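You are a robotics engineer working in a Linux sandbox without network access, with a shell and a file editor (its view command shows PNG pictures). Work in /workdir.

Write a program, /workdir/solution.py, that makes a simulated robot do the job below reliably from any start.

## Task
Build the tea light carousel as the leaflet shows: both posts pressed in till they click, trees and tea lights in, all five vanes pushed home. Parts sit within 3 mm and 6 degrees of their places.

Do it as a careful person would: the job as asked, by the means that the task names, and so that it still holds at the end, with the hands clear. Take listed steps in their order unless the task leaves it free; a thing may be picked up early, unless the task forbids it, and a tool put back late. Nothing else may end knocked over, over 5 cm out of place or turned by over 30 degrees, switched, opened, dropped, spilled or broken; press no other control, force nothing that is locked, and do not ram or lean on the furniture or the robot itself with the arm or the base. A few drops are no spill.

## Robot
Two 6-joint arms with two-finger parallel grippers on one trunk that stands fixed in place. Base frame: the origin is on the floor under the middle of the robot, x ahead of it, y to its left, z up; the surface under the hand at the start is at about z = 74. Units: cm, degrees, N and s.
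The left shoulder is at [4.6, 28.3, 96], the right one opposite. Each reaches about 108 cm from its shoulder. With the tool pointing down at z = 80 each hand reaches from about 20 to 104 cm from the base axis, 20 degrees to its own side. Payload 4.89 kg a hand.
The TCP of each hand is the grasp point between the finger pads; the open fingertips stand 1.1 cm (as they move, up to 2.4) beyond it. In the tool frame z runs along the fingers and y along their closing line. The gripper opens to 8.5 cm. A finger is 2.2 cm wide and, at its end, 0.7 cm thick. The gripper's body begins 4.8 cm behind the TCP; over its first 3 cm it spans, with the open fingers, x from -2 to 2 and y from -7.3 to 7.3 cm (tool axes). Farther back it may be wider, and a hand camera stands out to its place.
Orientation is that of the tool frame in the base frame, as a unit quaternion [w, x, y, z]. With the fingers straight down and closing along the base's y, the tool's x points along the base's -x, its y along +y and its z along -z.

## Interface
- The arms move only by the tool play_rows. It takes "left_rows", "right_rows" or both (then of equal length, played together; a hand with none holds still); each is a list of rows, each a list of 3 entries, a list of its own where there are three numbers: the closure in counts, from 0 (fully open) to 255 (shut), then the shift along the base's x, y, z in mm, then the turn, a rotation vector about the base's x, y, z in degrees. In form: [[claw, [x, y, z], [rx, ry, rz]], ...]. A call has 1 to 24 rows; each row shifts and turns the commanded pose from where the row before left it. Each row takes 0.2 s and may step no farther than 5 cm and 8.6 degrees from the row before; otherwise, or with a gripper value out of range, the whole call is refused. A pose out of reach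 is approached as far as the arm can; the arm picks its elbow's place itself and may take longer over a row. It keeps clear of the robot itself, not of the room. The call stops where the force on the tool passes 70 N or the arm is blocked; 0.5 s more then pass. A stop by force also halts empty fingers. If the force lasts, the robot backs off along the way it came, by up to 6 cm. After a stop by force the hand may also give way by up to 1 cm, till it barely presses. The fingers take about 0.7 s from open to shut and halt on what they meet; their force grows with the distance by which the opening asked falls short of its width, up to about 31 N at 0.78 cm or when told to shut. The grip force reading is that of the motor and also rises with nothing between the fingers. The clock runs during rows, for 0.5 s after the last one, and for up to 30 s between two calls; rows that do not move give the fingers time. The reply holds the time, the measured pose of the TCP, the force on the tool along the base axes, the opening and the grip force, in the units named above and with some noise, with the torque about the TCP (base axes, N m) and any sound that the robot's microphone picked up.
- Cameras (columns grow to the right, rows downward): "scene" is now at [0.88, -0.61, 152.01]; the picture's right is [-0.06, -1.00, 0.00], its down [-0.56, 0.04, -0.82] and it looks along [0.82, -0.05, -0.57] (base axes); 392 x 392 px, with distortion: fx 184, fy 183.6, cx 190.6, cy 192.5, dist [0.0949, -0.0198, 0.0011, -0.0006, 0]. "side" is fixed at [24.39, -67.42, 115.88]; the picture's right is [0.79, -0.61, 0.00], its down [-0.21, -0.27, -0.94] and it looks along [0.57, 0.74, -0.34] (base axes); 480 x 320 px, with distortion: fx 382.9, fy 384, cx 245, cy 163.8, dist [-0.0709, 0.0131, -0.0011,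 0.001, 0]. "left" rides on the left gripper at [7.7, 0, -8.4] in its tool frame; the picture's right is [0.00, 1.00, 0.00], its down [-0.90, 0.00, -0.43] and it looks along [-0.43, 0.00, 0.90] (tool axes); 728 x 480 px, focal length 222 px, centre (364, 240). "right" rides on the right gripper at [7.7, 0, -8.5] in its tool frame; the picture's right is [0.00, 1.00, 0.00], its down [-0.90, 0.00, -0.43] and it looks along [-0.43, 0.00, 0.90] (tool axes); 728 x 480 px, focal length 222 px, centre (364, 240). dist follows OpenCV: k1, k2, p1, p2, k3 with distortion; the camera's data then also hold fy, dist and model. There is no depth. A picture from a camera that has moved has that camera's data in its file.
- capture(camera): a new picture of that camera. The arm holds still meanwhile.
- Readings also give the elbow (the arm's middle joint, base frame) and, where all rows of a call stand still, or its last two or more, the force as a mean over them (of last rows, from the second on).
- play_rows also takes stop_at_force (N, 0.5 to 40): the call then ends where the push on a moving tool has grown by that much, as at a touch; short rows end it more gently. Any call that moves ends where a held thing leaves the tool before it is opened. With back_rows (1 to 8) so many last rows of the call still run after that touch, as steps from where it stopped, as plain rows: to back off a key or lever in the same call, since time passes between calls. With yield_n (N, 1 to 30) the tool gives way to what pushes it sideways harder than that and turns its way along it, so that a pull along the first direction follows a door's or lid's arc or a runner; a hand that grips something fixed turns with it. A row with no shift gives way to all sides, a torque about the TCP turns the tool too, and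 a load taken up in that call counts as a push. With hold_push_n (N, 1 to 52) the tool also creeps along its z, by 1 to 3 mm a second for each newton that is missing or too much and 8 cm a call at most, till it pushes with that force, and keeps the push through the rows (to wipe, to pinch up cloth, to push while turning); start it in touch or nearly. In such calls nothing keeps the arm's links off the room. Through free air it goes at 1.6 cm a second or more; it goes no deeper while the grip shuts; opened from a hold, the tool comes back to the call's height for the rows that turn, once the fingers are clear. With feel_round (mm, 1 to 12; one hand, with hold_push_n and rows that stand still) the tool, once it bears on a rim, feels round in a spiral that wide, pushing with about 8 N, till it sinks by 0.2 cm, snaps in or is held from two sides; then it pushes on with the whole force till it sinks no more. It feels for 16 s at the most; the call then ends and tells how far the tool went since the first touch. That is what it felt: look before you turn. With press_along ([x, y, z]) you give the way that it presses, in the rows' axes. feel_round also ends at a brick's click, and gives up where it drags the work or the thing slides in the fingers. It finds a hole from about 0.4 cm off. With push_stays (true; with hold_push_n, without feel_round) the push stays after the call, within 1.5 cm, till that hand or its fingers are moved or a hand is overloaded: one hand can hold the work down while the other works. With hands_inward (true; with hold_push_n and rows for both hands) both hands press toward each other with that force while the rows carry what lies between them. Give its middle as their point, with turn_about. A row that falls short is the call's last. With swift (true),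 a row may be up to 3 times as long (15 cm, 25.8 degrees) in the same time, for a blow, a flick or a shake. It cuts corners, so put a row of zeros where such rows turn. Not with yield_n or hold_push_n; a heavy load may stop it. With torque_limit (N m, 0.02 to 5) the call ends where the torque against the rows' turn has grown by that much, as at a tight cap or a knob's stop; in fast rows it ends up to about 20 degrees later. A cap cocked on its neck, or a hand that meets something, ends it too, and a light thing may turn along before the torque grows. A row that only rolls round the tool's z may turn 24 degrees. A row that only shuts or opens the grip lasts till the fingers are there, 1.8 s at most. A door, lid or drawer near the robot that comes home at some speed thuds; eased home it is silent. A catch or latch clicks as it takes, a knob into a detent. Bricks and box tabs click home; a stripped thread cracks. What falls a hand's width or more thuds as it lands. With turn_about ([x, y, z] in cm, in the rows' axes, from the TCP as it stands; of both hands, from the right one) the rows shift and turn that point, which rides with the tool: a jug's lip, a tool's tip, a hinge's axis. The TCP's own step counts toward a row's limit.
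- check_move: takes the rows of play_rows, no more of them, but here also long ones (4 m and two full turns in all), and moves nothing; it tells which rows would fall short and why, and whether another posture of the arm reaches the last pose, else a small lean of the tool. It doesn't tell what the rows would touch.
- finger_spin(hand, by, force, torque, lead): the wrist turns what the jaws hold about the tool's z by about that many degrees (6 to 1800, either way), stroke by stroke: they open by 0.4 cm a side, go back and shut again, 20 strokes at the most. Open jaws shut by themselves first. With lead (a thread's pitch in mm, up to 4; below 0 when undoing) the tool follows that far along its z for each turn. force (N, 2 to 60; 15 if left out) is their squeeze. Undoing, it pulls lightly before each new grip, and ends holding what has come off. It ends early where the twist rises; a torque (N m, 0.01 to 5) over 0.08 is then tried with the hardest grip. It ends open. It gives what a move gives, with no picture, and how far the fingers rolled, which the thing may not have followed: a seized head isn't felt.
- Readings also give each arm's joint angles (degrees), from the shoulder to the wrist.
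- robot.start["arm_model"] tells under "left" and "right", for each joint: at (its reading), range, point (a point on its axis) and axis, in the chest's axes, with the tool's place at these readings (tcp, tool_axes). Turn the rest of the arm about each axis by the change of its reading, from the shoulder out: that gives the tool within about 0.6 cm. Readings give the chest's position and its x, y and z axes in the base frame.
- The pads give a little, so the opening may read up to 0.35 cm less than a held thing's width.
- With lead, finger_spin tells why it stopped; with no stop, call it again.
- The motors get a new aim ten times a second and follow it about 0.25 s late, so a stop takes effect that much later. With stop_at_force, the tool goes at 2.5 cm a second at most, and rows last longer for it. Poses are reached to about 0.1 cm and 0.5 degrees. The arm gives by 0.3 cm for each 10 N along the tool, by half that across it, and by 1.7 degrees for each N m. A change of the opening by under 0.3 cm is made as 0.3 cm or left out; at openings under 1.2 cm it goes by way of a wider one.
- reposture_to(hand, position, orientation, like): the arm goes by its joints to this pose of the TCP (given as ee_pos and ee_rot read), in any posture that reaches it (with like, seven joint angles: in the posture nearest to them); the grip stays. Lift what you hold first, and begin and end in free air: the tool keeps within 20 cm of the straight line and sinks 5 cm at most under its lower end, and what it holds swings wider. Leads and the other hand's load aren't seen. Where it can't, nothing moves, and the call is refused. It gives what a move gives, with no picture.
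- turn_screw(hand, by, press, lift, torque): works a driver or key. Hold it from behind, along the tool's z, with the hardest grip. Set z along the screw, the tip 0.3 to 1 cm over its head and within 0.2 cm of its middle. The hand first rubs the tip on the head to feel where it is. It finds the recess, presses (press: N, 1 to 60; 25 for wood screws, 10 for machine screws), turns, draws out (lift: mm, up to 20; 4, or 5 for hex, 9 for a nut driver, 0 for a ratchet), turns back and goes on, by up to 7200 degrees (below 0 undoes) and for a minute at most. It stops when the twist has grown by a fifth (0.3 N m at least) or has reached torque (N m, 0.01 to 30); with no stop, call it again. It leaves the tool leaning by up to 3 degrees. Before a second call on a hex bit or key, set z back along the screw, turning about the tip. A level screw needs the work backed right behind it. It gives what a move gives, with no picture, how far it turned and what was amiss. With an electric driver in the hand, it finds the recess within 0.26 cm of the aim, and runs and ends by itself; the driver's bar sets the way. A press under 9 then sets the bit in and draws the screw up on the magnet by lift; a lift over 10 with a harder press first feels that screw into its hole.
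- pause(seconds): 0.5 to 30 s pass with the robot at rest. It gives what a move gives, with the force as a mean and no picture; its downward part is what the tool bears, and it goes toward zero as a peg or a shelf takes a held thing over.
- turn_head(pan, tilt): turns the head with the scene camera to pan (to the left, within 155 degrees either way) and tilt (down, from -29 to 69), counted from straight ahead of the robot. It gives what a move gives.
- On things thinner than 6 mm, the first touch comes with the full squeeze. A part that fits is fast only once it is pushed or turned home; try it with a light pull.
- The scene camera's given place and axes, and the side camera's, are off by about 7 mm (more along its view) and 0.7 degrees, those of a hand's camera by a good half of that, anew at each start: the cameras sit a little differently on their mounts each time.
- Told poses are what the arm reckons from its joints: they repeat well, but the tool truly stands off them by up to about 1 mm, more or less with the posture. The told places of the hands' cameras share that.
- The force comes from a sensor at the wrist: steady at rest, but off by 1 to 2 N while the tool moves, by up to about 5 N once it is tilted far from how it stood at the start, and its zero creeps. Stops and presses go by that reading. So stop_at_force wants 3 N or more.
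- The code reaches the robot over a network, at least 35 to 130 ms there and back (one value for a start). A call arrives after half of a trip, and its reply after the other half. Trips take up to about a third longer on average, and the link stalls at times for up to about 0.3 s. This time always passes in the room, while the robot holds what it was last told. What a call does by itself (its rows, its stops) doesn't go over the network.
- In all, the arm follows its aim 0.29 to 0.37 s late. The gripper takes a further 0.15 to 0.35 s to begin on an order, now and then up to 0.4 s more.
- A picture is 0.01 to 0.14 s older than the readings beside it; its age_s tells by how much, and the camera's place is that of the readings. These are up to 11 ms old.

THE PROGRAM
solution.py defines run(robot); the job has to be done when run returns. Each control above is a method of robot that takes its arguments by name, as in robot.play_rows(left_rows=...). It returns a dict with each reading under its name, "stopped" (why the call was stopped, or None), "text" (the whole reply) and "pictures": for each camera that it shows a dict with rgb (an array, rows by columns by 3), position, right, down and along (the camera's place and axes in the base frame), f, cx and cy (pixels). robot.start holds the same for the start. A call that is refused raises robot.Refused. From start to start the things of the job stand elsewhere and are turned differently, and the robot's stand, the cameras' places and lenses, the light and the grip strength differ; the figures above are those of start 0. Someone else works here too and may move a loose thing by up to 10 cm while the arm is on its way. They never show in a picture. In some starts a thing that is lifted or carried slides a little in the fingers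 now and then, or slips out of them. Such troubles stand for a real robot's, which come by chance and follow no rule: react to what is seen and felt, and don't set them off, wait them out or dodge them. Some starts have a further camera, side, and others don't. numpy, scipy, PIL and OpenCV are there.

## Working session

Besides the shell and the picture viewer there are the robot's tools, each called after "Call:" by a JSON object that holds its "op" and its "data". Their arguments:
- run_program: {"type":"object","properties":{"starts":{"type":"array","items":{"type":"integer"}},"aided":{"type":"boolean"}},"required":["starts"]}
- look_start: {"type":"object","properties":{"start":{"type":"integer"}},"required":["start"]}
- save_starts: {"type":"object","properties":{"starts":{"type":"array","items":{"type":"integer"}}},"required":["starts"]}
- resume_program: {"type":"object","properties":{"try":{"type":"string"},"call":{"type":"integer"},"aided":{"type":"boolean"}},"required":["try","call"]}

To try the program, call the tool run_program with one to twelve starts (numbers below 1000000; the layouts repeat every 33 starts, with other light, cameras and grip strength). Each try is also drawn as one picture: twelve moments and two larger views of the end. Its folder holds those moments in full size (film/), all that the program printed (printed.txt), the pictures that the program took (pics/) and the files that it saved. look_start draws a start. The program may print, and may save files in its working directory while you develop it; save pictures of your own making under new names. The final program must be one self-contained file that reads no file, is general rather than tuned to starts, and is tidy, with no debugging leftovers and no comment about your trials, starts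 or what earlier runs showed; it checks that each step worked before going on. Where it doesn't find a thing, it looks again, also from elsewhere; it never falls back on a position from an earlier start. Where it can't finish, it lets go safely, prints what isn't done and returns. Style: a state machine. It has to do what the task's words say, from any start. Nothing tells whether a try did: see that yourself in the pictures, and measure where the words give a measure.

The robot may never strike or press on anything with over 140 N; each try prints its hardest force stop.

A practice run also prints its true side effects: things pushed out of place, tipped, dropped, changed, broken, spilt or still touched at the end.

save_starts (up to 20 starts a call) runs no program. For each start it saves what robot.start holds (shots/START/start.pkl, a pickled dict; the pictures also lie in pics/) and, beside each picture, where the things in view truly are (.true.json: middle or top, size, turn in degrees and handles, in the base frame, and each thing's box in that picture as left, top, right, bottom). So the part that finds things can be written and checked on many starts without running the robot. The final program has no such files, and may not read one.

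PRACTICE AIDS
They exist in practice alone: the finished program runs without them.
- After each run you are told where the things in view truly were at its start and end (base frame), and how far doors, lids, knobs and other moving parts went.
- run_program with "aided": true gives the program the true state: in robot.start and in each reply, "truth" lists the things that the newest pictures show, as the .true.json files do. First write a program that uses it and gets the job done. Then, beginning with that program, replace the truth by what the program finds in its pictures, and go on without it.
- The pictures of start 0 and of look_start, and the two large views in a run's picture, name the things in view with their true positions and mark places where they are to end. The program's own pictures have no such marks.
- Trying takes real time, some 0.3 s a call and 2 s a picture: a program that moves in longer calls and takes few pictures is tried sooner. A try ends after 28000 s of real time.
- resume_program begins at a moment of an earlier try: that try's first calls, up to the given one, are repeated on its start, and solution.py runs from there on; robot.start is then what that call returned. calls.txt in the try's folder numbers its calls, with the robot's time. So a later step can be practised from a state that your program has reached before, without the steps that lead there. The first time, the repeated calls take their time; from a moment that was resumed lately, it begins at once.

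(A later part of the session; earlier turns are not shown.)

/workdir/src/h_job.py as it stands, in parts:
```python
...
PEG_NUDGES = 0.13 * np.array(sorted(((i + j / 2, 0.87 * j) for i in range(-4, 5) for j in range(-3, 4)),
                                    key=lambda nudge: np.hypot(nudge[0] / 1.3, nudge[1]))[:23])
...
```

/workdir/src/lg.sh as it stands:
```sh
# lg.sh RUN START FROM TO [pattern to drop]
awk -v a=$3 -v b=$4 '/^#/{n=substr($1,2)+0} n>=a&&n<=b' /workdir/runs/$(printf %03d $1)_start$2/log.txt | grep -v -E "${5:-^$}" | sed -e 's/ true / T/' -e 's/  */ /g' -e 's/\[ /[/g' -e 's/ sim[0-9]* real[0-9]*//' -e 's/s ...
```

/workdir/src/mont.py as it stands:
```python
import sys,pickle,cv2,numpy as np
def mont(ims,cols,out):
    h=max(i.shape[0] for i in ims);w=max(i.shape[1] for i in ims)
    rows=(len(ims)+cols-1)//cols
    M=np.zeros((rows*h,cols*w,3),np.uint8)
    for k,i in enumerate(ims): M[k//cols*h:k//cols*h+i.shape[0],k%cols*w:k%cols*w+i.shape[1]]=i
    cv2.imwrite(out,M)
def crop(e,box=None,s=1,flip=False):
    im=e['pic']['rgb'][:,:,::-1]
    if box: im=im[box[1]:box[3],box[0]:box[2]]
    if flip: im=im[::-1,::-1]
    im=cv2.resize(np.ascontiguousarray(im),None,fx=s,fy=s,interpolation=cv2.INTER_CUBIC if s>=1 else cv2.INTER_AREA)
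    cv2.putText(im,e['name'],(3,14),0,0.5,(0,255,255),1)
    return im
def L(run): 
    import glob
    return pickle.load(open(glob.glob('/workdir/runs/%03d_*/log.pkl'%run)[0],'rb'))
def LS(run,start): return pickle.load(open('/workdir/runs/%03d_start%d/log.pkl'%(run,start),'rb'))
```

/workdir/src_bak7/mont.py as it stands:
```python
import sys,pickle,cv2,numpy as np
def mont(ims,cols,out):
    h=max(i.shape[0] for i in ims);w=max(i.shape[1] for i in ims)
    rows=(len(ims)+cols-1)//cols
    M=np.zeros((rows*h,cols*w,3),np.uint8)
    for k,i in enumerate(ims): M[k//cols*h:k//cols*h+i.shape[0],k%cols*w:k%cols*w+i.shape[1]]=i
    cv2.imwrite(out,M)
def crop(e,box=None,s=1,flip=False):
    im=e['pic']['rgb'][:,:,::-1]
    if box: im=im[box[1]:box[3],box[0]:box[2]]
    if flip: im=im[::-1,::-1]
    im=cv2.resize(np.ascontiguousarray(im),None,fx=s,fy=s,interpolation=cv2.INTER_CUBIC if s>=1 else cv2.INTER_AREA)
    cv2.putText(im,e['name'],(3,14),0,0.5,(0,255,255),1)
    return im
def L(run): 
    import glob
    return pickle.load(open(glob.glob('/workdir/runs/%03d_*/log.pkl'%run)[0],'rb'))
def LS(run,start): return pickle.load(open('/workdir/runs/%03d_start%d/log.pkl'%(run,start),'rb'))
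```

```bash
cd /workdir/src; cat t_rad.py; ls /workdir/runs | tail -50 | tr '\n' ' '; for r in "44 0" "44 5" "44 23" "45 1" "45 22" "45 10"; do echo "== $r"; python3 t_rad.py $r | grep -E "CHECK|GAUGE" | cut -c1-110; done
```

```text
import pickle,sys,numpy as np
D=pickle.load(open('/workdir/runs/%03d_start%s/dbg.pkl'%(int(sys.argv[1]),sys.argv[2]),'rb'))
hi=int(sys.argv[3]) if len(sys.argv)>3 else 9999
seen=set();names={}
for f in D['fits']:
    n=max(v[0] for v in f['views'])
    if n in seen or n>hi or f['state'] in('FIND','PICK','IDENTIFY'): continue
    T=f['truth']; hub=[t for t in T if t['name'].endswith('hub')]
    if not hub or hub[0]['centre'][2]<90: continue
    seen.add(n); h=np.array(hub[0]['centre']); row={}
    for t in T:
        if 'vane' in t['name'] and t['centre'][2]>90:
            d=np.array(t['centre'])-h
            row[round(np.degrees(np.arctan2(d[1],d[0]))-hub[0]['yaw']+360+0)%360]=(np.linalg.norm(d),d[2])
    print(n,f['state'][:5],'t%s'%hub[0]['tilt'],' '.join('%d:%.2f/%.1f'%(k,*row[k]) for k in sorted(row)))
017_start33 018_start33 019_start33 020_start33 021_start33 022_start33 023_start33 024_start33 025_start1 025_start22 025_start23 025_start24 025_start3 025_start6 025_start9 026_start33 027_start33 028_start33 029_start33 030_start33 031_start33 032_start33 033_start33 034_start33 035_start33 036_start0 036_start1 036_start22 036_start23 036_start5 036_start99 037_start99 038_start5 039_start99 040_start99 041_start99 042_start99 043_start99 044_start0 044_start1 044_start22 044_start23 044_start5 044_start9 045_start1 045_start10 045_start11 045_start22 045_start7 045_start8 == 44 0
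402 CHECK t0 
447 CHECK t4 72:5.34/-0.5
493 CHECK t4 71:5.45/-0.5 144:5.41/-0.4
541 CHECK t5 70:5.47/-0.5 143:5.40/-0.6 216:5.32/-0.1
586 CHECK t4 71:5.47/-0.4 143:5.46/-0.7 216:5.36/-0.4 288:5.40/0.1
631 CHECK t1 0:5.38/0.0 70:5.42/-0.2 142:5.56/-0.4 215:5.54/-0.3 288:5.40/-0.1
671 GAUGE t2 70:5.44/-0.2 144:5.34/0.0 215:5.51/-0.2 287:5.51/-0.3 359:5.45/-0.3
692 GAUGE t1 70:5.56/-0.3 142:5.34/-0.1 215:5.35/-0.1 287:5.51/-0.2 358:5.52/-0.3
720 GAUGE t1 70:5.53/-0.2 142:5.40/-0.3 215:5.43/-0.3 286:5.52/-0.2 358:5.36/-0.1
746 GAUGE t2 73:5.37/0.0 142:5.47/-0.2 214:5.40/-0.4 286:5.42/-0.3 359:5.34/-0.1
772 GAUGE t1 0:5.39/-0.1 70:5.47/-0.1 143:5.57/-0.3 218:5.65/-0.3 288:5.51/-0.2
801 GAUGE t2 72:5.52/-0.3 143:5.67/-0.3 215:5.37/0.0 287:5.54/-0.2 359:5.42/-0.3
828 GAUGE t2 70:5.51/-0.2 142:5.38/0.0 215:5.32/-0.1 286:5.56/-0.4 359:5.51/-0.4
852 GAUGE t1 70:5.51/-0.3 142:5.46/-0.3 214:5.37/-0.2 287:5.32/-0.1 359:5.44/-0.2
882 GAUGE t2 0:5.42/-0.1 72:5.42/0.0 142:5.45/-0.2 214:5.39/-0.4 287:5.32/-0.3
907 GAUGE t2 0:5.42/-0.1 71:5.37/-0.1 143:5.39/-0.2 215:5.35/-0.4 288:5.44/-0.3
== 44 5
362 CHECK t0 
408 CHECK t4 289:5.30/-0.5
456 CHECK t5 0:5.39/-0.3 287:5.55/-0.7
502 CHECK t6 71:5.32/0.0 286:5.57/-0.6 358:5.42/-0.7
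550 CHECK t5 70:5.40/-0.4 142:5.33/0.1 287:5.59/-0.3 359:5.44/-0.6
646 CHECK t0 71:5.51/-0.2 143:5.41/-0.2 216:5.41/-0.1 287:5.56/-0.2 358:5.50/-0.3
682 GAUGE t2 70:5.52/-0.4 142:5.41/-0.3 215:5.28/-0.1 287:5.36/0.0 359:5.61/-0.2
708 GAUGE t1 70:5.38/-0.1 142:5.50/-0.1 215:5.35/-0.3 287:5.39/-0.3 359:5.50/-0.2
== 44 23
416 CHECK t0 
482 CHECK t4 0:5.36/-0.5
527 CHECK t5 72:5.32/-0.4 359:5.42/-0.6
571 CHECK t5 70:5.36/-0.7 144:5.32/-0.2 358:5.47/-0.4
618 CHECK t4 0:5.43/-0.3 71:5.44/-0.6 144:5.42/-0.4 216:5.41/0.1
664 CHECK t2 71:5.62/-0.4 143:5.54/-0.3 216:5.40/-0.1 288:5.38/0.0 359:5.50/-0.2
697 GAUGE t2 71:5.65/-0.3 143:5.41/-0.1 215:5.40/-0.1 287:5.45/-0.3 359:5.48/-0.4
725 GAUGE t2 70:5.34/-0.1 143:5.35/-0.1 215:5.42/-0.3 287:5.40/-0.4 358:5.55/-0.2
== 45 1
476 CHECK t0 
522 CHECK t4 288:5.35/-0.5
570 CHECK t5 1:5.43/-0.5 287:5.45/-0.5
614 CHECK t6 71:5.38/-0.1 287:5.57/-0.6 359:5.51/-0.7
660 CHECK t5 71:5.32/-0.5 143:5.25/0.1 288:5.59/-0.3 358:5.57/-0.7
704 CHECK t0 71:5.39/-0.2 143:5.41/-0.2 217:5.41/-0.1 287:5.55/-0.3 359:5.50/-0.3
737 GAUGE t2 70:5.49/-0.3 143:5.31/-0.3 217:5.38/-0.1 287:5.42/0.0 359:5.55/-0.2
762 GAUGE t1 70:5.45/-0.3 143:5.41/-0.3 215:5.47/-0.2 287:5.44/-0.1 358:5.38/-0.1
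787 GAUGE t1 71:5.46/-0.4 143:5.40/-0.2 215:5.41/-0.1 286:5.42/-0.1 359:5.39/-0.3
== 45 22
352 CHECK t0 
399 CHECK t4 288:5.43/-0.5
446 CHECK t5 287:5.51/-0.6 359:5.57/-0.5
492 CHECK t5 71:5.33/-0.2 287:5.53/-0.4 359:5.56/-0.7
538 CHECK t4 70:5.40/-0.4 142:5.33/0.1 287:5.50/-0.4 359:5.65/-0.7
585 CHECK t1 71:5.49/-0.2 143:5.31/-0.2 218:5.38/-0.1 288:5.57/-0.3 359:5.64/-0.3
619 GAUGE t1 71:5.44/-0.2 143:5.41/-0.3 215:5.52/-0.4 288:5.58/-0.2 359:5.38/-0.1
646 GAUGE t1 70:5.39/-0.3 143:5.42/-0.4 215:5.54/-0.2 288:5.36/0.0 359:5.41/-0.2
669 GAUGE t1 71:5.47/-0.3 144:5.41/-0.2 216:5.35/-0.1 287:5.47/-0.1 359:5.45/-0.3
== 45 10
405 CHECK t0 
451 CHECK t3 71:5.43/-0.5
580 CHECK t5 70:5.40/-0.6 144:5.34/-0.4
635 CHECK t6 71:5.46/-0.6 143:5.38/-0.7 216:5.33/0.0
689 CHECK t5 71:5.44/-0.2 143:5.37/-0.7 214:5.39/-0.5 287:5.53/0.1
734 CHECK t0 1:5.38/-0.1 70:5.55/-0.2 142:5.50/-0.3 215:5.42/-0.2 287:5.61/-0.3
767 GAUGE t1 70:5.49/-0.3 143:5.48/-0.4 215:5.44/-0.2 287:5.40/-0.1 359:5.41/-0.1
796 GAUGE t2 71:5.44/0.0 142:5.53/-0.2 214:5.46/-0.4 287:5.31/-0.3 359:5.38/-0.1
824 GAUGE t1 70:5.40/-0.1 142:5.50/-0.3 215:5.52/-0.3 286:5.41/-0.2 358:5.35/0.0
850 GAUGE t1 71:5.39/-0.2 143:5.28/-0.1 215:5.51/-0.2 287:5.51/-0.3 359:5.45/-0.3
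```

```bash
cd /workdir/runs; for d in 0*; do if [ -f $d/log.txt ]; then n=$(grep -c -i "heard" $d/log.txt); echo -n "$d:$n "; fi; done; echo; grep -h -i "heard" */log.txt | sed -e 's/.*heard/heard/' | sort | uniq -c; ls -la /workdir/src/x*.py | awk '{print $6,$7,$8,$9}' | tr '\n' ';'; for i in 017 018 019 020 021 022 023 024 026 027 028 029 030 031 032 033 034 035; do echo "== $i $(wc -l < ${i}_start33/calls.txt) $(head -c 200 ${i}_start33/printed.txt | tr '\n' '|')"; done
```

```text
026_start33:0 027_start33:0 029_start33:2 030_start33:0 031_start33:1 032_start33:0 033_start33:0 034_start33:0 035_start33:0 036_start0:5 036_start1:2 036_start22:3 036_start23:2 036_start5:2 036_start99:2 037_start99:0 038_start5:0 039_start99:0 040_start99:0 041_start99:0 042_start99:0 043_start99:0 044_start0:2 044_start1:0 044_start22:2 044_start23:2 044_start5:2 044_start9:2 045_start1:2 045_start10:2 045_start11:3 045_start22:2 045_start7:0 045_start8:0 
     32 heard: snap
      4 heard: thud
      2 heard: thud, thud
Dec 28 13:20 /workdir/src/x2.py;Dec 28 13:26 /workdir/src/x3.py;Dec 28 13:32 /workdir/src/x4.py;Dec 28 19:08 /workdir/src/x5.py;Dec 28 21:36 /workdir/src/x6.py;Dec 28 22:58 /workdir/src/x7.py;Dec 28 23:34 /workdir/src/x8.py;Dec 28 23:41 /workdir/src/x9.py;Dec 28 13:20 /workdir/src/x_lib.py;Dec 28 13:26 /workdir/src/x_lib2.py;Dec 28 15:01 /workdir/src/x_lib3.py;== 017 337 UNREACHABLE -1.5154052846678 [ 80.49 -24.53  84.  ] [   3.11   44.51  -26.67    0.      0.   -177.06]|#5 gripped r t498.0 p[80.47, -24.48, 77.55] f[0.2, 0.2, 0.3] tq[-0.05, 0.04, 0.01] w3.59 g24.6 sto
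== 018 343 vane in slot 0.7748052202343026 0.7949833463925887 [ 0.34  0.2  -0.04] rot [-0.6  0.2 -1. ] tilt 0.7|vane in slot 0.7559622762940423 0.7906510373992185 [0.43 0.03 0.04] rot [ 0.   0.1 -0.1] tilt 0.1|v
== 019 345 vane in slot 0.7698488621664205 0.7935558147662918 [ 0.34  0.2  -0.04] rot [-0.6  0.2 -1. ] tilt 0.7|vane in slot 0.7497869218318762 0.759744812174531 [0.5  0.   0.12] rot [0.  0.2 0.2] tilt 0.3|vane 
== 020 368 #2 backstop l t528.4 p[82.88, 4.82, 95.15] f[1.4, -1.4, 0.3] tq[0.22, 0.23, -0.08] w0.00 g20.0 stop=None |       turntable [83.7, 0.0, 78.6] 94.0 0       bridge [83.7, 0.0, 88.4] -90.0 0       spindle
== 021 363 #0 start r t522.8 p[82.82, -7.34, 94.93] f[0.7, 1.7, -0.1] tq[-0.23, 0.11, -0.1] w3.59 g24.5 stop=None |       turntable [83.7, 0.0, 78.6] 94.0 0       bridge [83.7, 0.0, 88.4] -90.0 0       spindle [
== 022 346 [83.73 -0.1  92.41] rot [  -0.    -0.2 -161.7] tilt 0.1 [ 74.59 -24.55  75.83] rot [-0.4 -0.5  0.2] tilt 0.6|0 [ 83.59 -24.5   81.05] (array([  3.01,  38.59, -26.13,   0.  ,   0.  ,   3.01]), np.float
== 023 407 UNREACHABLE -1.474922969415374 [ 80.48 -24.55  84.  ] [   3.1    44.52  -26.68    0.      0.   -176.9 ]|   off by [-0.06  0.23  0.03]|#3     {} r t495.4 p[80.42, -24.32, 80.58] f[0.5, 0.4, 0.2] tq[-0.
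== 024 368 #0 l t538.5 p[83.04, 4.63, 95.2] f[0.8, 20.1, 1.3] tq[0.44, 0.19, 0.01] w0.00 g15.0 stop=None taken|#0 r t538.5 p[82.88, -7.15, 95.0] f[1.4, -19.6, 0.3] tq[-0.5, 0.1, -0.27] w3.59 g24.4 stop=None take
== 026 368 CALIBRATE: the arm did not get where it was sent|CALIBRATE: the arm did not get where it was sent|CALIBRATE: the arm did not get where it was sent|CALIBRATE: the arm did not get where it was sent|CALI
== 027 47 CALIBRATE: the arm did not get where it was sent|too long|calls 47 sim 86 real 79|
== 028 169 left hand would fall short: row 24 (row 24: joint 5 at its end (1 is at the shoulder); short by 1.3 cm and 5.0 degrees; no clear posture reaches the last pose from here; it does with the tool turned b
== 029 417 miss tree; miss hub; CHECK: the hub is not in its place|IDENTIFY: the base was not found|^^^|  File "solution.py", line 55, in apart|    return np.linalg.norm(A[:3, 3] - B[:3, 3]), np.linalg.norm(turn
== 030 429 IDENTIFY: the base was not found|IDENTIFY: the base was not found|IDENTIFY: the base was not found|too long|calls 94 sim 875 real 809|
== 031 523 miss hub; miss hub; miss hub; miss hub; miss hub; miss hub; miss hub; miss hub; INSERT: the hub does not go in|miss vane; miss vane; miss vane; miss vane; miss vane; miss vane; miss vane; miss vane; I
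== 032 656 the carousel is built|calls 656 sim 1317 real 996|
== 033 1187 miss vane; miss vane; miss vane; miss vane; miss vane; miss vane; miss vane; miss vane; INSERT: the vane does not go in|miss vane; miss vane; miss vane; miss vane; miss vane; miss vane; miss vane; mis
== 034 501 light stop in slot frame [-0.08  0.06  0.04] s0.27 [83.9   0.22 92.35] [(' hub', [84.1, 0.5, 93.4]), ('vane', [83.1, -4.8, 93.5])]|backed in slot frame [ 0.11 -0.05  0.06] s0.59 [83.9   0.09 92.35] [(
== 035 694 miss vane; miss vane; miss vane; miss vane; miss vane; miss vane; True|inserted [83.5, 0.4] t 5 90:5.54/5.43 159:5.56/5.42 -131:5.35/5.33|back [83.6, 0.3] t 5 90:5.51/5.43 159:5.58/5.43 -131:5.38/5.41
```

```bash
cd /workdir/runs; grep -v "^      " 024_start33/printed.txt | cut -c1-150 | head -30; echo; grep "^#" 020_start33/printed.txt | cut -c1-130 | tail -12
```

```text
#0 l t538.5 p[83.04, 4.63, 95.2] f[0.8, 20.1, 1.3] tq[0.44, 0.19, 0.01] w0.00 g15.0 stop=None taken
#0 r t538.5 p[82.88, -7.15, 95.0] f[1.4, -19.6, 0.3] tq[-0.5, 0.1, -0.27] w3.59 g24.4 stop=None taken
#0 r t541.6 p[82.79, -6.94, 94.99] f[0.6, 0.2, -0.4] tq[-0.24, 0.11, -0.1] w3.59 g24.2 stop=None 
#2 0 r t543.1 p[82.78, -7.16, 94.95] f[1.0, 1.8, -0.3] tq[-0.24, 0.14, -0.09] w3.59 g24.4 stop=None 
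#4 1 r t544.5 p[82.77, -7.44, 94.95] f[0.9, 2.1, -0.5] tq[-0.28, 0.11, -0.13] w3.59 g25.0 stop=None 
#6 2 r t546.0 p[82.78, -7.66, 94.95] f[0.6, 2.1, -0.4] tq[-0.25, 0.1, -0.12] w3.59 g24.8 stop=None 
#8 3 r t547.4 p[82.74, -7.86, 94.93] f[0.8, 1.8, -0.4] tq[-0.23, 0.11, -0.13] w3.59 g24.6 stop=None 
#10 4 r t548.9 p[82.72, -8.18, 94.93] f[1.1, 2.2, -0.4] tq[-0.27, 0.15, -0.12] w3.59 g24.5 stop=None 
#12 5 r t550.4 p[82.73, -8.37, 94.94] f[1.0, 2.2, -0.3] tq[-0.29, 0.14, -0.14] w3.59 g24.5 stop=None 

#20 8 l t541.3 p[83.04, 4.46, 95.24] f[0.7, 21.2, 1.4] tq[0.47, 0.25, 0.01] w0.00 g15.5 stop=None 
#20 8 r t541.3 p[82.9, -6.88, 94.98] f[1.6, -20.9, -0.2] tq[-0.54, 0.11, -0.29] w3.59 g24.1 stop=None 
#22 9 l t542.8 p[83.06, 4.26, 95.25] f[0.7, 21.3, 1.5] tq[0.53, 0.27, 0.02] w0.00 g15.1 stop=None 
#22 9 r t542.8 p[82.94, -6.77, 94.96] f[1.7, -21.0, -0.8] tq[-0.52, 0.12, -0.28] w3.59 g23.9 stop=None 
#24 10 l t544.2 p[83.06, 4.13, 95.27] f[0.2, 22.4, 1.9] tq[0.54, 0.24, 0.03] w0.00 g15.0 stop=None 
#24 10 r t544.2 p[82.99, -6.58, 94.92] f[2.0, -19.9, -1.0] tq[-0.49, 0.15, -0.26] w3.59 g24.9 stop=None 
#26 11 l t545.6 p[83.05, 3.89, 95.35] f[0.9, 19.0, 3.1] tq[0.4, 0.2, 0.03] w0.00 g15.3 stop=None 
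#26 11 r t545.6 p[82.96, -6.23, 94.9] f[1.8, -14.9, -1.2] tq[-0.47, 0.08, -0.23] w3.59 g24.6 stop=None 
#28 12 l t547.1 p[83.04, 3.89, 95.34] f[1.0, 19.0, 3.0] tq[0.4, 0.22, 0.02] w0.00 g14.9 stop=None 
#28 12 r t547.1 p[82.96, -6.23, 94.88] f[1.7, -14.8, -1.1] tq[-0.46, 0.11, -0.24] w3.59 g24.5 stop=None 
#30 13 l t548.6 p[83.04, 3.9, 95.33] f[0.9, 19.2, 3.0] tq[0.42, 0.25, -0.01] w0.00 g15.6 stop=None 
#30 13 r t548.6 p[82.93, -6.22, 94.9] f[1.9, -15.3, -1.9] tq[-0.46, 0.09, -0.24] w3.59 g25.3 stop=None 
```

```bash
cd /workdir/src; cat t_nudge.py; for k in turntable tree post bridge spindle hub light; do echo "== $k"; python3 t_nudge.py $k 44 | cut -c1-120; done
```

```text
import re,glob,sys,numpy as np
np.set_printoptions(suppress=True,precision=2)
kind=sys.argv[1]; out=[]
def nums(s): return np.array([float(x) for x in re.findall(r'-?\d+\.?\d*',s)])
for d in sorted(glob.glob('/workdir/runs/0*_start*/log.txt')):
    if int(d.split('/')[3][:3])<int(sys.argv[2]): continue
    cur=None
    for l in open(d):
        m=re.match(r'\s+plan (\w+) (\w+) \[.*?\] -> \[(.*?)\].*pitch (\d+)',l)
        if m: cur=dict(kind=m[2],goal=nums(m[3]),n=0,hand=m[1],pitch=m[4]); 
        if not cur or cur['kind']!=kind: continue
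        m=re.search(r'best base\S* v\[.*?\] s\S+ \[(.*?)\]',l)
        if m: cur['base']=nums(m[1])
        m=re.match(r'\s+target \[(.*?)\]',l)
        if m: cur['t']=nums(m[1]); cur['n']+=1; cur['p']=None
        m=re.match(r'\s+#\d+ [lr] \d+ \[(.*?)\]',l)
        if m and 't' in cur and cur.get('ins'): cur['p']=nums(m[1])
        if re.match(r'#\d+ INSERT',l): cur['ins']=1
        elif re.match(r'#\d+ (RELEASE|PRESS)',l) and cur.get('ins') and 'base' in cur and cur['p'] is not None:
            off=(cur['p']-cur['t'])[:2]; rad=(cur['goal']-cur['base'])[:2]; rad=rad/max(np.linalg.norm(rad),1e-6); fw=(cur['goal']-cur['t'])[:2]; fw/=np.linalg.norm(fw)
            out.append('%s %s p%s n%d rad%.2f fw%.2f sd%.2f'%(d.split('/')[3].replace('_start','/')[1:],cur['hand'][0],cur['pitch'],cur['n'],off@rad,off@fw,np.cross(np.r_[fw,0],np.r_[off,0])[2])); cur=None
        elif l[0]=='#': cur['ins']=0
print(' | '.join(out))
== turntable
44/0 l p30 n1 rad0.01 fw0.03 sd-0.01 | 44/1 l p30 n24 rad0.03 fw0.02 sd-0.06 | 44/1 l p30 n1 rad0.08 fw0.08 sd-0.02 | 44
== tree
44/0 l p30 n3 rad0.13 fw0.14 sd-0.03 | 44/0 l p30 n1 rad0.00 fw0.01 sd0.06 | 44/1 r p54 n1 rad0.11 fw-0.11 sd-0.00 | 44/
== post
44/0 l p45 n1 rad-0.05 fw-0.04 sd-0.05 | 44/0 l p45 n1 rad-0.00 fw-0.08 sd-0.04 | 44/22 l p45 n1 rad0.01 fw-0.02 sd-0.02
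== bridge
44/0 r p30 n1 rad-0.02 fw0.01 sd-0.03 | 44/23 l p30 n3 rad0.13 fw0.15 sd0.01 | 44/5 r p20 n1 rad-0.01 fw0.03 sd-0.08 | 4
== spindle
44/0 l p55 n1 rad-0.01 fw-0.04 sd-0.03 | 44/23 l p55 n1 rad-0.02 fw0.05 sd-0.03 | 44/5 l p55 n1 rad0.09 fw-0.07 sd-0.06 
== hub
44/0 r p30 n1 rad-0.02 fw0.02 sd0.01 | 44/23 l p30 n3 rad0.01 fw0.14 sd-0.03 | 44/5 r p30 n1 rad0.01 fw0.01 sd-0.01 | 45
== light
44/0 r p30 n1 rad-0.00 fw-0.01 sd-0.03 | 44/0 r p30 n1 rad-0.04 fw0.04 sd-0.03 | 44/22 r p30 n1 rad0.02 fw0.01 sd-0.02 |
```

```bash
cd /workdir/src; for k in turntable tree post bridge spindle hub; do echo "== $k"; python3 t_nudge.py $k 44 | sed -e 's/rad/r/g' -e 's/fw/f/g' -e 's/sd/s/g' -e 's/0\././g' ; done; python3 -c "
exec(open('dev.py').read()); print(PEG_NUDGES.round(2).tolist())"
```

```text
== turntable
44/0 l p30 n1 r.01 f.03 s-.01 | 44/1 l p30 n24 r.03 f.02 s-.06 | 44/1 l p30 n1 r.08 f.08 s-.02 | 44/22 l p30 n1 r.02 f.04 s.01 | 44/23 l p30 n3 r.03 f.13 s-.00 | 44/5 r p30 n1 r.01 f.00 s-.01 | 44/9 l p30 n1 r-.03 f-.00 s.03 | 45/1 l p30 n1 r.01 f.04 s-.02 | 45/10 r p30 n1 r.02 f.02 s.00 | 45/11 l p30 n1 r-.04 f.07 s.02 | 45/22 l p30 n1 r.05 f.04 s-.04 | 45/8 l p30 n3 r.06 f.12 s-.04
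== tree
44/0 l p30 n3 r.13 f.14 s-.03 | 44/0 l p30 n1 r.00 f.01 s.06 | 44/1 r p54 n1 r.11 f-.11 s-.00 | 44/1 l p30 n1 r.05 f-.05 s.01 | 44/22 l p30 n1 r.06 f.06 s-.02 | 44/22 l p30 n1 r.05 f-.05 s.02 | 44/23 l p54 n6 r.01 f.00 s-.10 | 44/23 l p30 n1 r.03 f.03 s-.01 | 44/5 l p30 n3 r.18 f.20 s.01 | 44/5 l p30 n1 r.05 f-.05 s.02 | 44/9 l p30 n3 r.11 f.12 s.05 | 44/9 l p30 n1 r.04 f-.03 s.04 | 45/1 r p54 n2 r.18 f-.18 s.03 | 45/1 l p30 n13 r-.35 f.35 s-.04 | 45/10 l p45 n1 r-.09 f.09 s-.03 | 45/10 r p30 n1 r.04 f-.02 s-.04 | 45/11 l p30 n3 r.14 f.14 s.02 | 45/11 l p30 n1 r.02 f-.02 s.02 | 45/22 l p30 n1 r.01 f.03 s.04 | 45/22 l p30 n1 r-.01 f.01 s.02 | 45/8 l p30 n13 r.31 f.32 s.03
== post
44/0 l p45 n1 r-.05 f-.04 s-.05 | 44/0 l p45 n1 r-.00 f-.08 s-.04 | 44/22 l p45 n1 r.01 f-.02 s-.02 | 44/22 l p45 n1 r.02 f-.03 s.01 | 44/23 l p45 n1 r.01 f.06 s.01 | 44/23 l p45 n1 r-.06 f-.01 s.07 | 44/5 r p45 n1 r-.00 f.03 s-.01 | 44/5 l p45 n1 r-.03 f.04 s-.02 | 44/9 l p45 n1 r-.02 f-.04 s-.01 | 44/9 l p45 n1 r-.02 f.06 s.00 | 45/1 l p45 n1 r-.04 f.05 s-.03 | 45/1 l p45 n3 r.05 f.09 s.00 | 45/10 l p45 n1 r.02 f.01 s-.03 | 45/10 l p45 n1 r-.03 f.02 s-.03 | 45/11 l p45 n1 r-.02 f.02 s-.02 | 45/11 l p45 n3 r.08 f.14 s-.01 | 45/22 l p45 n1 r-.04 f-.01 s-.04 | 45/22 l p45 n1 r-.02 f-.03 s.01
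== bridge
44/0 r p30 n1 r-.02 f.01 s-.03 | 44/23 l p30 n3 r.13 f.15 s.01 | 44/5 r p20 n1 r-.01 f.03 s-.08 | 44/9 r p30 n1 r-.03 f.01 s-.04 | 45/1 l p30 n1 r.02 f.02 s.04 | 45/10 r p30 n1 r.01 f.06 s-.00 | 45/11 l p30 n1 r-.05 f.02 s.05 | 45/22 r p30 n1 r.11 f.11 s.02
== spindle
44/0 l p55 n1 r-.01 f-.04 s-.03 | 44/23 l p55 n1 r-.02 f.05 s-.03 | 44/5 l p55 n1 r.09 f-.07 s-.06 | 45/1 l p55 n2 r-.09 f-.13 s-.08 | 45/10 l p55 n1 r.00 f-.00 s.01 | 45/11 l p55 n1 r-.01 f.01 s-.04 | 45/22 l p55 n1 r.01 f-.00 s-.01
== hub
44/0 r p30 n1 r-.02 f.02 s.01 | 44/23 l p30 n3 r.01 f.14 s-.03 | 44/5 r p30 n1 r.01 f.01 s-.01 | 45/1 r p30 n1 r.02 f.03 s-.01 | 45/10 r p30 n1 r.02 f.01 s-.02 | 45/11 r p30 n1 r-.01 f.07 s-.01 | 45/22 r p30 n1 r-.03 f-.04 s.02
[[0.0, 0.0], [-0.13, 0.0], [0.13, 0.0], [-0.06, 0.11], [-0.06, -0.11], [0.06, 0.11], [0.06, -0.11], [-0.2, 0.11], [-0.2, -0.11], [0.2, 0.11], [0.2, -0.11], [-0.26, 0.0], [0.26, 0.0], [0.0, 0.23], [0.0, -0.23], [-0.13, 0.23], [-0.13, -0.23], [0.13, 0.23], [0.13, -0.23], [-0.32, 0.11], [-0.32, -0.11], [0.32, 0.11], [0.32, -0.11]]
```

```bash
cd /workdir/runs; grep -l "slipped out" */printed.txt; grep -c "SLIP" 036*/log.txt 04[45]*/log.txt | tr '\n' ' '; grep -h "SLIP" 036*/log.txt 04[45]*/log.txt | cut -c1-120; for d in 036* 044* 045*; do echo "$d: $(grep -v '^calls' $d/printed.txt | sed 's/miss [a-z]*; //g' | tr '\n' '|' | cut -c1-200)"; done
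```

```text
044_start0/printed.txt
036_start0/log.txt:0 036_start1/log.txt:0 036_start22/log.txt:0 036_start23/log.txt:0 036_start5/log.txt:0 036_start99/log.txt:0 044_start0/log.txt:0 044_start1/log.txt:0 044_start22/log.txt:0 044_start23/log.txt:0 044_start5/log.txt:0 044_start9/log.txt:0 045_start1/log.txt:0 045_start10/log.txt:1 045_start11/log.txt:2 045_start22/log.txt:0 045_start7/log.txt:0 045_start8/log.txt:0    SLIP 0.41 5.0 [ 95.58 -10.1   78.71] t5.9 true [ 95.8 -10.1  78.5] t1 y-52.0
   SLIP 0.19 3.7 [83.83  5.24 80.19] t4.1 true [83.8  5.2 80.3] t4 y91.0
   SLIP 0.27 0.8 [76.98  4.94 79.02] t1.6 true [77.   5.  78.5] t5 y-51.0
036_start0: PUSH_HOME: the vane was not felt|AIM: the hub is not where it was|AIM: the hub is not where it was|too long|
036_start1: CHECK: the tree is not in its place|CHECK: the tree is not in its place|CHOOSE: there is no way to fit a spindle|PICK: the fingers did not close on the spindle as they should|PICK: stopped in row 2 (l
036_start22: FIND: the light is not where it was|INSERT: the spindle does not go in|not fitted: spindle, hub, vane, vane, vane, vane, vane|
036_start23: INSERT: the hub does not go in|the carousel is built|
036_start5: FIND: the hub is not where it was|CHOOSE: there is no way to fit a light|FIND: the light is not where it was|CHOOSE: no light was found|CHOOSE: no light was found|CHOOSE: there is no way to fit a ligh
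036_start99: CHOOSE: there is no way to fit a tree|CHOOSE: there is no way to fit a tree|CHOOSE: there is no way to fit a tree|CHOOSE: there is no way to fit a tree|CHOOSE: there is no way to fit a tree|CHOOSE: th
044_start0: TRANSPORT: the spindle slipped out of the fingers|the carousel is built|
044_start1: IDENTIFY: not found: bridge|IDENTIFY: not found: bridge|INSERT: the turntable does not go in|CHECK: the tree is not in its place|IDENTIFY: not found: bridge|CHOOSE: there is no way to fit a tree|CHOOS
044_start22: IDENTIFY: not found: bridge|IDENTIFY: not found: bridge|CHOOSE: no bridge was found|IDENTIFY: not found: bridge|CHOOSE: no bridge was found|CHOOSE: no bridge was found|CHOOSE: no bridge was found|CHOO
044_start23: the carousel is built|
044_start5: the carousel is built|
044_start9: CHECK: the light is not in its place|CHOOSE: there is no way to fit a bridge|FIND: the spindle is not where it was|FIND: the spindle is not where it was|FIND: the spindle is not where it was|CHOOSE: n
045_start1: the carousel is built|
045_start10: PICK: the light is no longer there|the carousel is built|
045_start11: IDENTIFY: the base was not found|IDENTIFY: the base was not found|IDENTIFY: the base was not found|CHOOSE: there is no way to fit a vane|CHOOSE: there is no way to fit a vane|CHOOSE: there is no way t
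045_start22: the carousel is built|
045_start7: IDENTIFY: the base was not found|IDENTIFY: the base was not found|Traceback (most recent call last):|  File "solution.py", line 2295, in run|    n = j.setbacks; last = state; state = j.step(state)|   
045_start8: TRANSPORT: there is no clear way for the tree|TRANSPORT: there is no clear way for the tree|TRANSPORT: there is no clear way for the tree|TRANSPORT: there is no clear way for the tree|TRANSPORT: there
```

```bash
cd /workdir/src; cat d_find.py
```

```text
# --------------------------------------------------------------------------- finding things

def circle(radius, z, count, at=(0.0, 0.0)):
    phi = np.linspace(0, 2 * np.pi, count, endpoint=False)
    return [(at[0] + radius * np.cos(a), at[1] + radius * np.sin(a), z) for a in phi]


def lattice(xs, ys, zs):
    return [(x, y, z) for x in xs for y in ys for z in zs]


def leanings(tilts, step):
    """Turns that lean an upright thing by each tilt toward all sides, about step degrees apart."""
    return [turn([0, 0, yaw]) @ turn([0, tilt, 0]) for tilt in tilts
            for yaw in np.linspace(0, 360, max(1, round(360 / step * np.sin(np.radians(tilt)))), endpoint=False)]


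def attitudes(yaws, pitches, rolls):
    return [turn([0, 0, yaw]) @ turn([0, pitch, 0]) @ turn([roll, 0, 0]) for yaw in yaws for pitch in pitches for roll in rolls]


class Pattern:
    """How a part shows in colour: groups of points on it and beside it, and the ways in which it may lie."""

    def __init__(self, anchor, turns, on, beside):
        self.anchor, self.turns, self.key = np.array(anchor, float), np.array(turns), on[0][0]
        groups = [(c, p, 1 / len(on)) for c, p in on] + [(c, p, -0.8 / len(beside)) for c, p in beside]
        self.points = np.vstack([points for _, points, _ in groups])
        self.colours = np.concatenate([[colour] * len(points) for colour, points, _ in groups])
        self.weights = np.concatenate([[share / len(points)] * len(points) for _, points, share in groups])
        self.coloured = self.points[self.weights > 0]


PATTERNS = {
    "base": Pattern((0, 0, 0.6), attitudes(range(0, 180, 4), [0], [0]),
                    [(YELLOW, circle(0.5, 0.6, 4) + circle(1.5, 0.2, 8, (CUP_SPAN, 0)) + circle(1.5, 0.2, 8, (-CUP_SPAN, 0))),
                     (WOOD, circle(3.0, 0, 8) + circle(2.8, 0, 8, (0, 5.5)) + circle(2.8, 0, 8, (0, -5.5)))],
                    [(WOOD, circle(10.0, 0, 20)), (YELLOW, circle(2.7, 0.2, 8, (CUP_SPAN, 0)) + circle(2.7, 0.2, 8, (-CUP_SPAN, 0)))]),
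    "turntable": Pattern((2.0, 0, 0.6), attitudes(range(0, 360, 90), [-12, 0, 12], [-12, 0, 12]),
                         [(WHITE, circle(2.0, 0.6, 6) + circle(3.7, 0.6, 14))],
                         [(WHITE, circle(4.8, 0.6, 16) + circle(0.6, 2.0, 4))]),
    "tree": Pattern((0, 0, 2.0), leanings([0, 20, 40, 60, 80, 98], 12),
                    [(GREEN, circle(0.7, 1.1, 6) + circle(0.4, 2.2, 4) + lattice([0], [0], [1.0, 3.0, 3.6, 4.2]))],
                    [(GREEN, circle(1.6, 1.2, 6) + circle(1.3, 2.9, 6) + circle(0.9, 4.3, 6) + circle(0.7, 0.1, 6))]),
    "light": Pattern((0, 0, 1.5), leanings([0, 14, 28], 14),
                     [(YELLOW, circle(0.7, 1.5, 4) + circle(1.4, 1.5, 10))], [(YELLOW, circle(2.3, 1.5, 12))]),
    "post": Pattern((0, 0, 6.7), leanings([0, 6, 14, 25, 40, 55, 65, 73, 81, 89], 7),
                    [(RED, lattice([0], [0], np.linspace(1.6, 11.8, 12)))],
                    [(RED, [p for z in (3, 6.7, 10.4) for p in circle(1.3, z, 4)] + lattice([0], [0], [0.2, 0.7, 12.7, 13.2]))]),
    "spindle": Pattern((0, 0, 7.5), leanings([0, 5, 11, 20, 35, 50, 62, 70, 77, 84, 90], 6),
                       [(WOOD, lattice([0], [0], np.linspace(0.6, 14.6, 12)))],
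                       [(WOOD, [p for z in (2.5, 7.5, 12.5) for p in circle(1.1, z, 4)] + lattice([0], [0], [-0.9, -0.5, 15.5, 15.9]))]),
    "bridge": Pattern((3.6, 0, 0.7), attitudes(range(0, 180, 5), [-14, -7, 0, 7, 14], [-22, 0, 22]),
                      [(WOOD, lattice([-8.2, -5.5, -3.5, -1.5, 1.5, 3.5, 5.5, 8.2], [-0.85, 0.85], [0.7]))],
                      [(WOOD, lattice([-7, -3.5, 0, 3.5, 7], [-1.9, 1.9], [0.9]) + lattice([-9.3, 9.3], [-0.8, 0, 0.8], [0.9]))]),
    "hub": Pattern((0, 0, 1.7), leanings([0, 14, 28], 14),
                   [(WOOD, circle(1.0, 1.7, 4) + circle(2.1, 1.7, 10))],
                   [(WOOD, circle(3.2, 1.8, 14) + circle(2.1, 3.0, 6))]),
    "vane": Pattern((7.4, 0, 0), attitudes(range(0, 360, 10), [-30, -15, 0, 15, 30], [-30, 0, 30]),
                    [(RED, lattice([7.0, 7.8], [-1.3, 0, 1.3], [0])),
                     (WOOD, lattice([4.5, 6.0], [-1.3, 1.3], [0]) + lattice([2.2], [-0.8, 0.8], [0]) + [(0.6, 0, 0)])],
                    [(RED, lattice([6.0, 8.8], [-1.2, 1.2], [0]) + lattice([7.4], [-2.4, 2.4], [0])),
                     (WOOD, lattice([3.0, 5.5], [-2.3, 2.3], [0]) + lattice([0.6], [-1.2, 1.2], [0]))]),
}


class Votes:
    """For each cell of a box of space: the share of the views within some distance that see each colour there."""

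    STEP = 0.4

    def __init__(self, views, low, high, within):
        self.low = np.asarray(low, float)
        x, y, z = np.ix_(*(np.arange(a, b, self.STEP, dtype=np.float32) for a, b in zip(low, high)))
        counts = np.zeros((UNSEEN, x.size, y.size, z.size), np.uint8)
        for view in views:
            u, v, w = ((row[0] * x + row[3]) + row[1] * y + row[2] * z for row in inverse(view.pose)[:3].astype(np.float32))
            near = (u * u + v * v + w * w < within ** 2) & (w > 1)
            scale = np.float32(view.f) / np.maximum(w, 1)
            u, v = (scale * a + np.float32(c) for a, c in zip((u, v), view.centre))
            paints = cv2.remap(view.paints, u.reshape(x.size, -1), v.reshape(x.size, -1), cv2.INTER_NEAREST, borderValue=UNSEEN)
            paints = np.where(near, paints.reshape(w.shape), UNSEEN)
            for colour in range(UNSEEN):
                counts[colour] += paints == colour
        self.seen = counts.sum(0, dtype=np.uint8)
        self.shares = counts / np.maximum(self.seen, 2).astype(np.float32)

    def places(self, cells):
        return self.low + self.STEP * np.stack(np.unravel_index(cells, self.seen.shape), -1)

    def level(self, z):
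        """The shares of the layer of cells at height z."""
        return self.shares[..., int(round((z - self.low[2]) / self.STEP))]

    def search(self, kind):
        """Yields poses for the places that match the kind's pattern, the best first."""
        pattern, shares = PATTERNS[kind], self.shares.ravel()
        strides = np.array(self.seen.strides) // self.seen.itemsize
        cells = np.flatnonzero(self.shares[pattern.key] > 0.55)
        best, which = np.zeros(len(cells)), np.zeros(len(cells), int)
        gate = np.flatnonzero(pattern.weights > 0)[[0, -1]]
        for index, R in enumerate(pattern.turns):
            offsets = np.round((pattern.points - pattern.anchor) @ R.T / self.STEP).astype(int) @ strides
            offsets += pattern.colours * self.seen.size
            hopeful = np.flatnonzero(shares.take(cells[:, None] + offsets[gate], mode="clip").sum(1) > 0.7)
            scores = shares.take(cells[hopeful, None] + offsets, mode="clip") @ pattern.weights
            better = scores > best[hopeful]
            best[hopeful[better]], which[hopeful[better]] = scores[better], index
        turns = pattern.turns[which]
        origins = self.places(cells) - turns @ pattern.anchor
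        middles = origins + turns @ pattern.coloured.mean(0)
        while best.max(initial=0) > 0.25:
            i = best.argmax()
            yield frame(turns[i], origins[i])
            best[np.linalg.norm(middles - middles[i], axis=1) < 1.9] = 0


LYING_TILT = {"tree": 99.0, "post": 90.0, "spindle": 90.0}
SLID = [frame(None, z * UP) for z in (0, -1, 1, -2, 2)]
LOOKALIKES = {"turntable": [yawed(spin) for spin in range(0, 180, 20)], "hub": [yawed(spin) for spin in range(0, 72, 12)],
              "post": SLID + [frame(turn([180, 0, 0]), POST_LENGTH * UP)], "spindle": SLID}
RECOGNISED, CERTAIN = 0.45, 0.62


def likely_poses(kind, pose):
    """The pose itself, and those that the part's colours can be mistaken for."""
    middle, axis = PATTERNS[kind].coloured.mean(0), pose[:3, 2]
    tilt = angle_between(axis, UP)
    axes = [UP] if tilt > 4 else []
    if kind in LYING_TILT and tilt > 15:
        axes += [turn([0, 0, heading(axis) + side]) @ turn([0, LYING_TILT[kind], 0]) @ UP for side in (0, -25, 25, 180)]
    turns = [swing(axis, other) @ pose[:3, :3] for other in axes]
    return [pose] + [frame(R, carry(pose, middle) - R @ middle) for R in turns]


def best_fit(shape, guesses, views, prior, sigmas, others):
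    return max((fit(shape, guess, views, prior, sigmas, others) for guess in guesses), key=lambda result: result[1])


def settle(kind, rough, views, others):
    """Fits a roughly known part to the views; gives its pose and the share of its edges that are seen there."""
    pose, support = best_fit(SHAPES[kind], likely_poses(kind, rough), views, leeway(0.7, 12.0), WIDE, others)
    if kind in LOOKALIKES and support > 0.3:
        guesses = [pose @ change for change in LOOKALIKES[kind]]
        return best_fit(SHAPES[kind], guesses, views, leeway((0.1, 0.1, 0.5), 2.0, 10.0, pose), WIDE[2:], others)
    return pose, support
```

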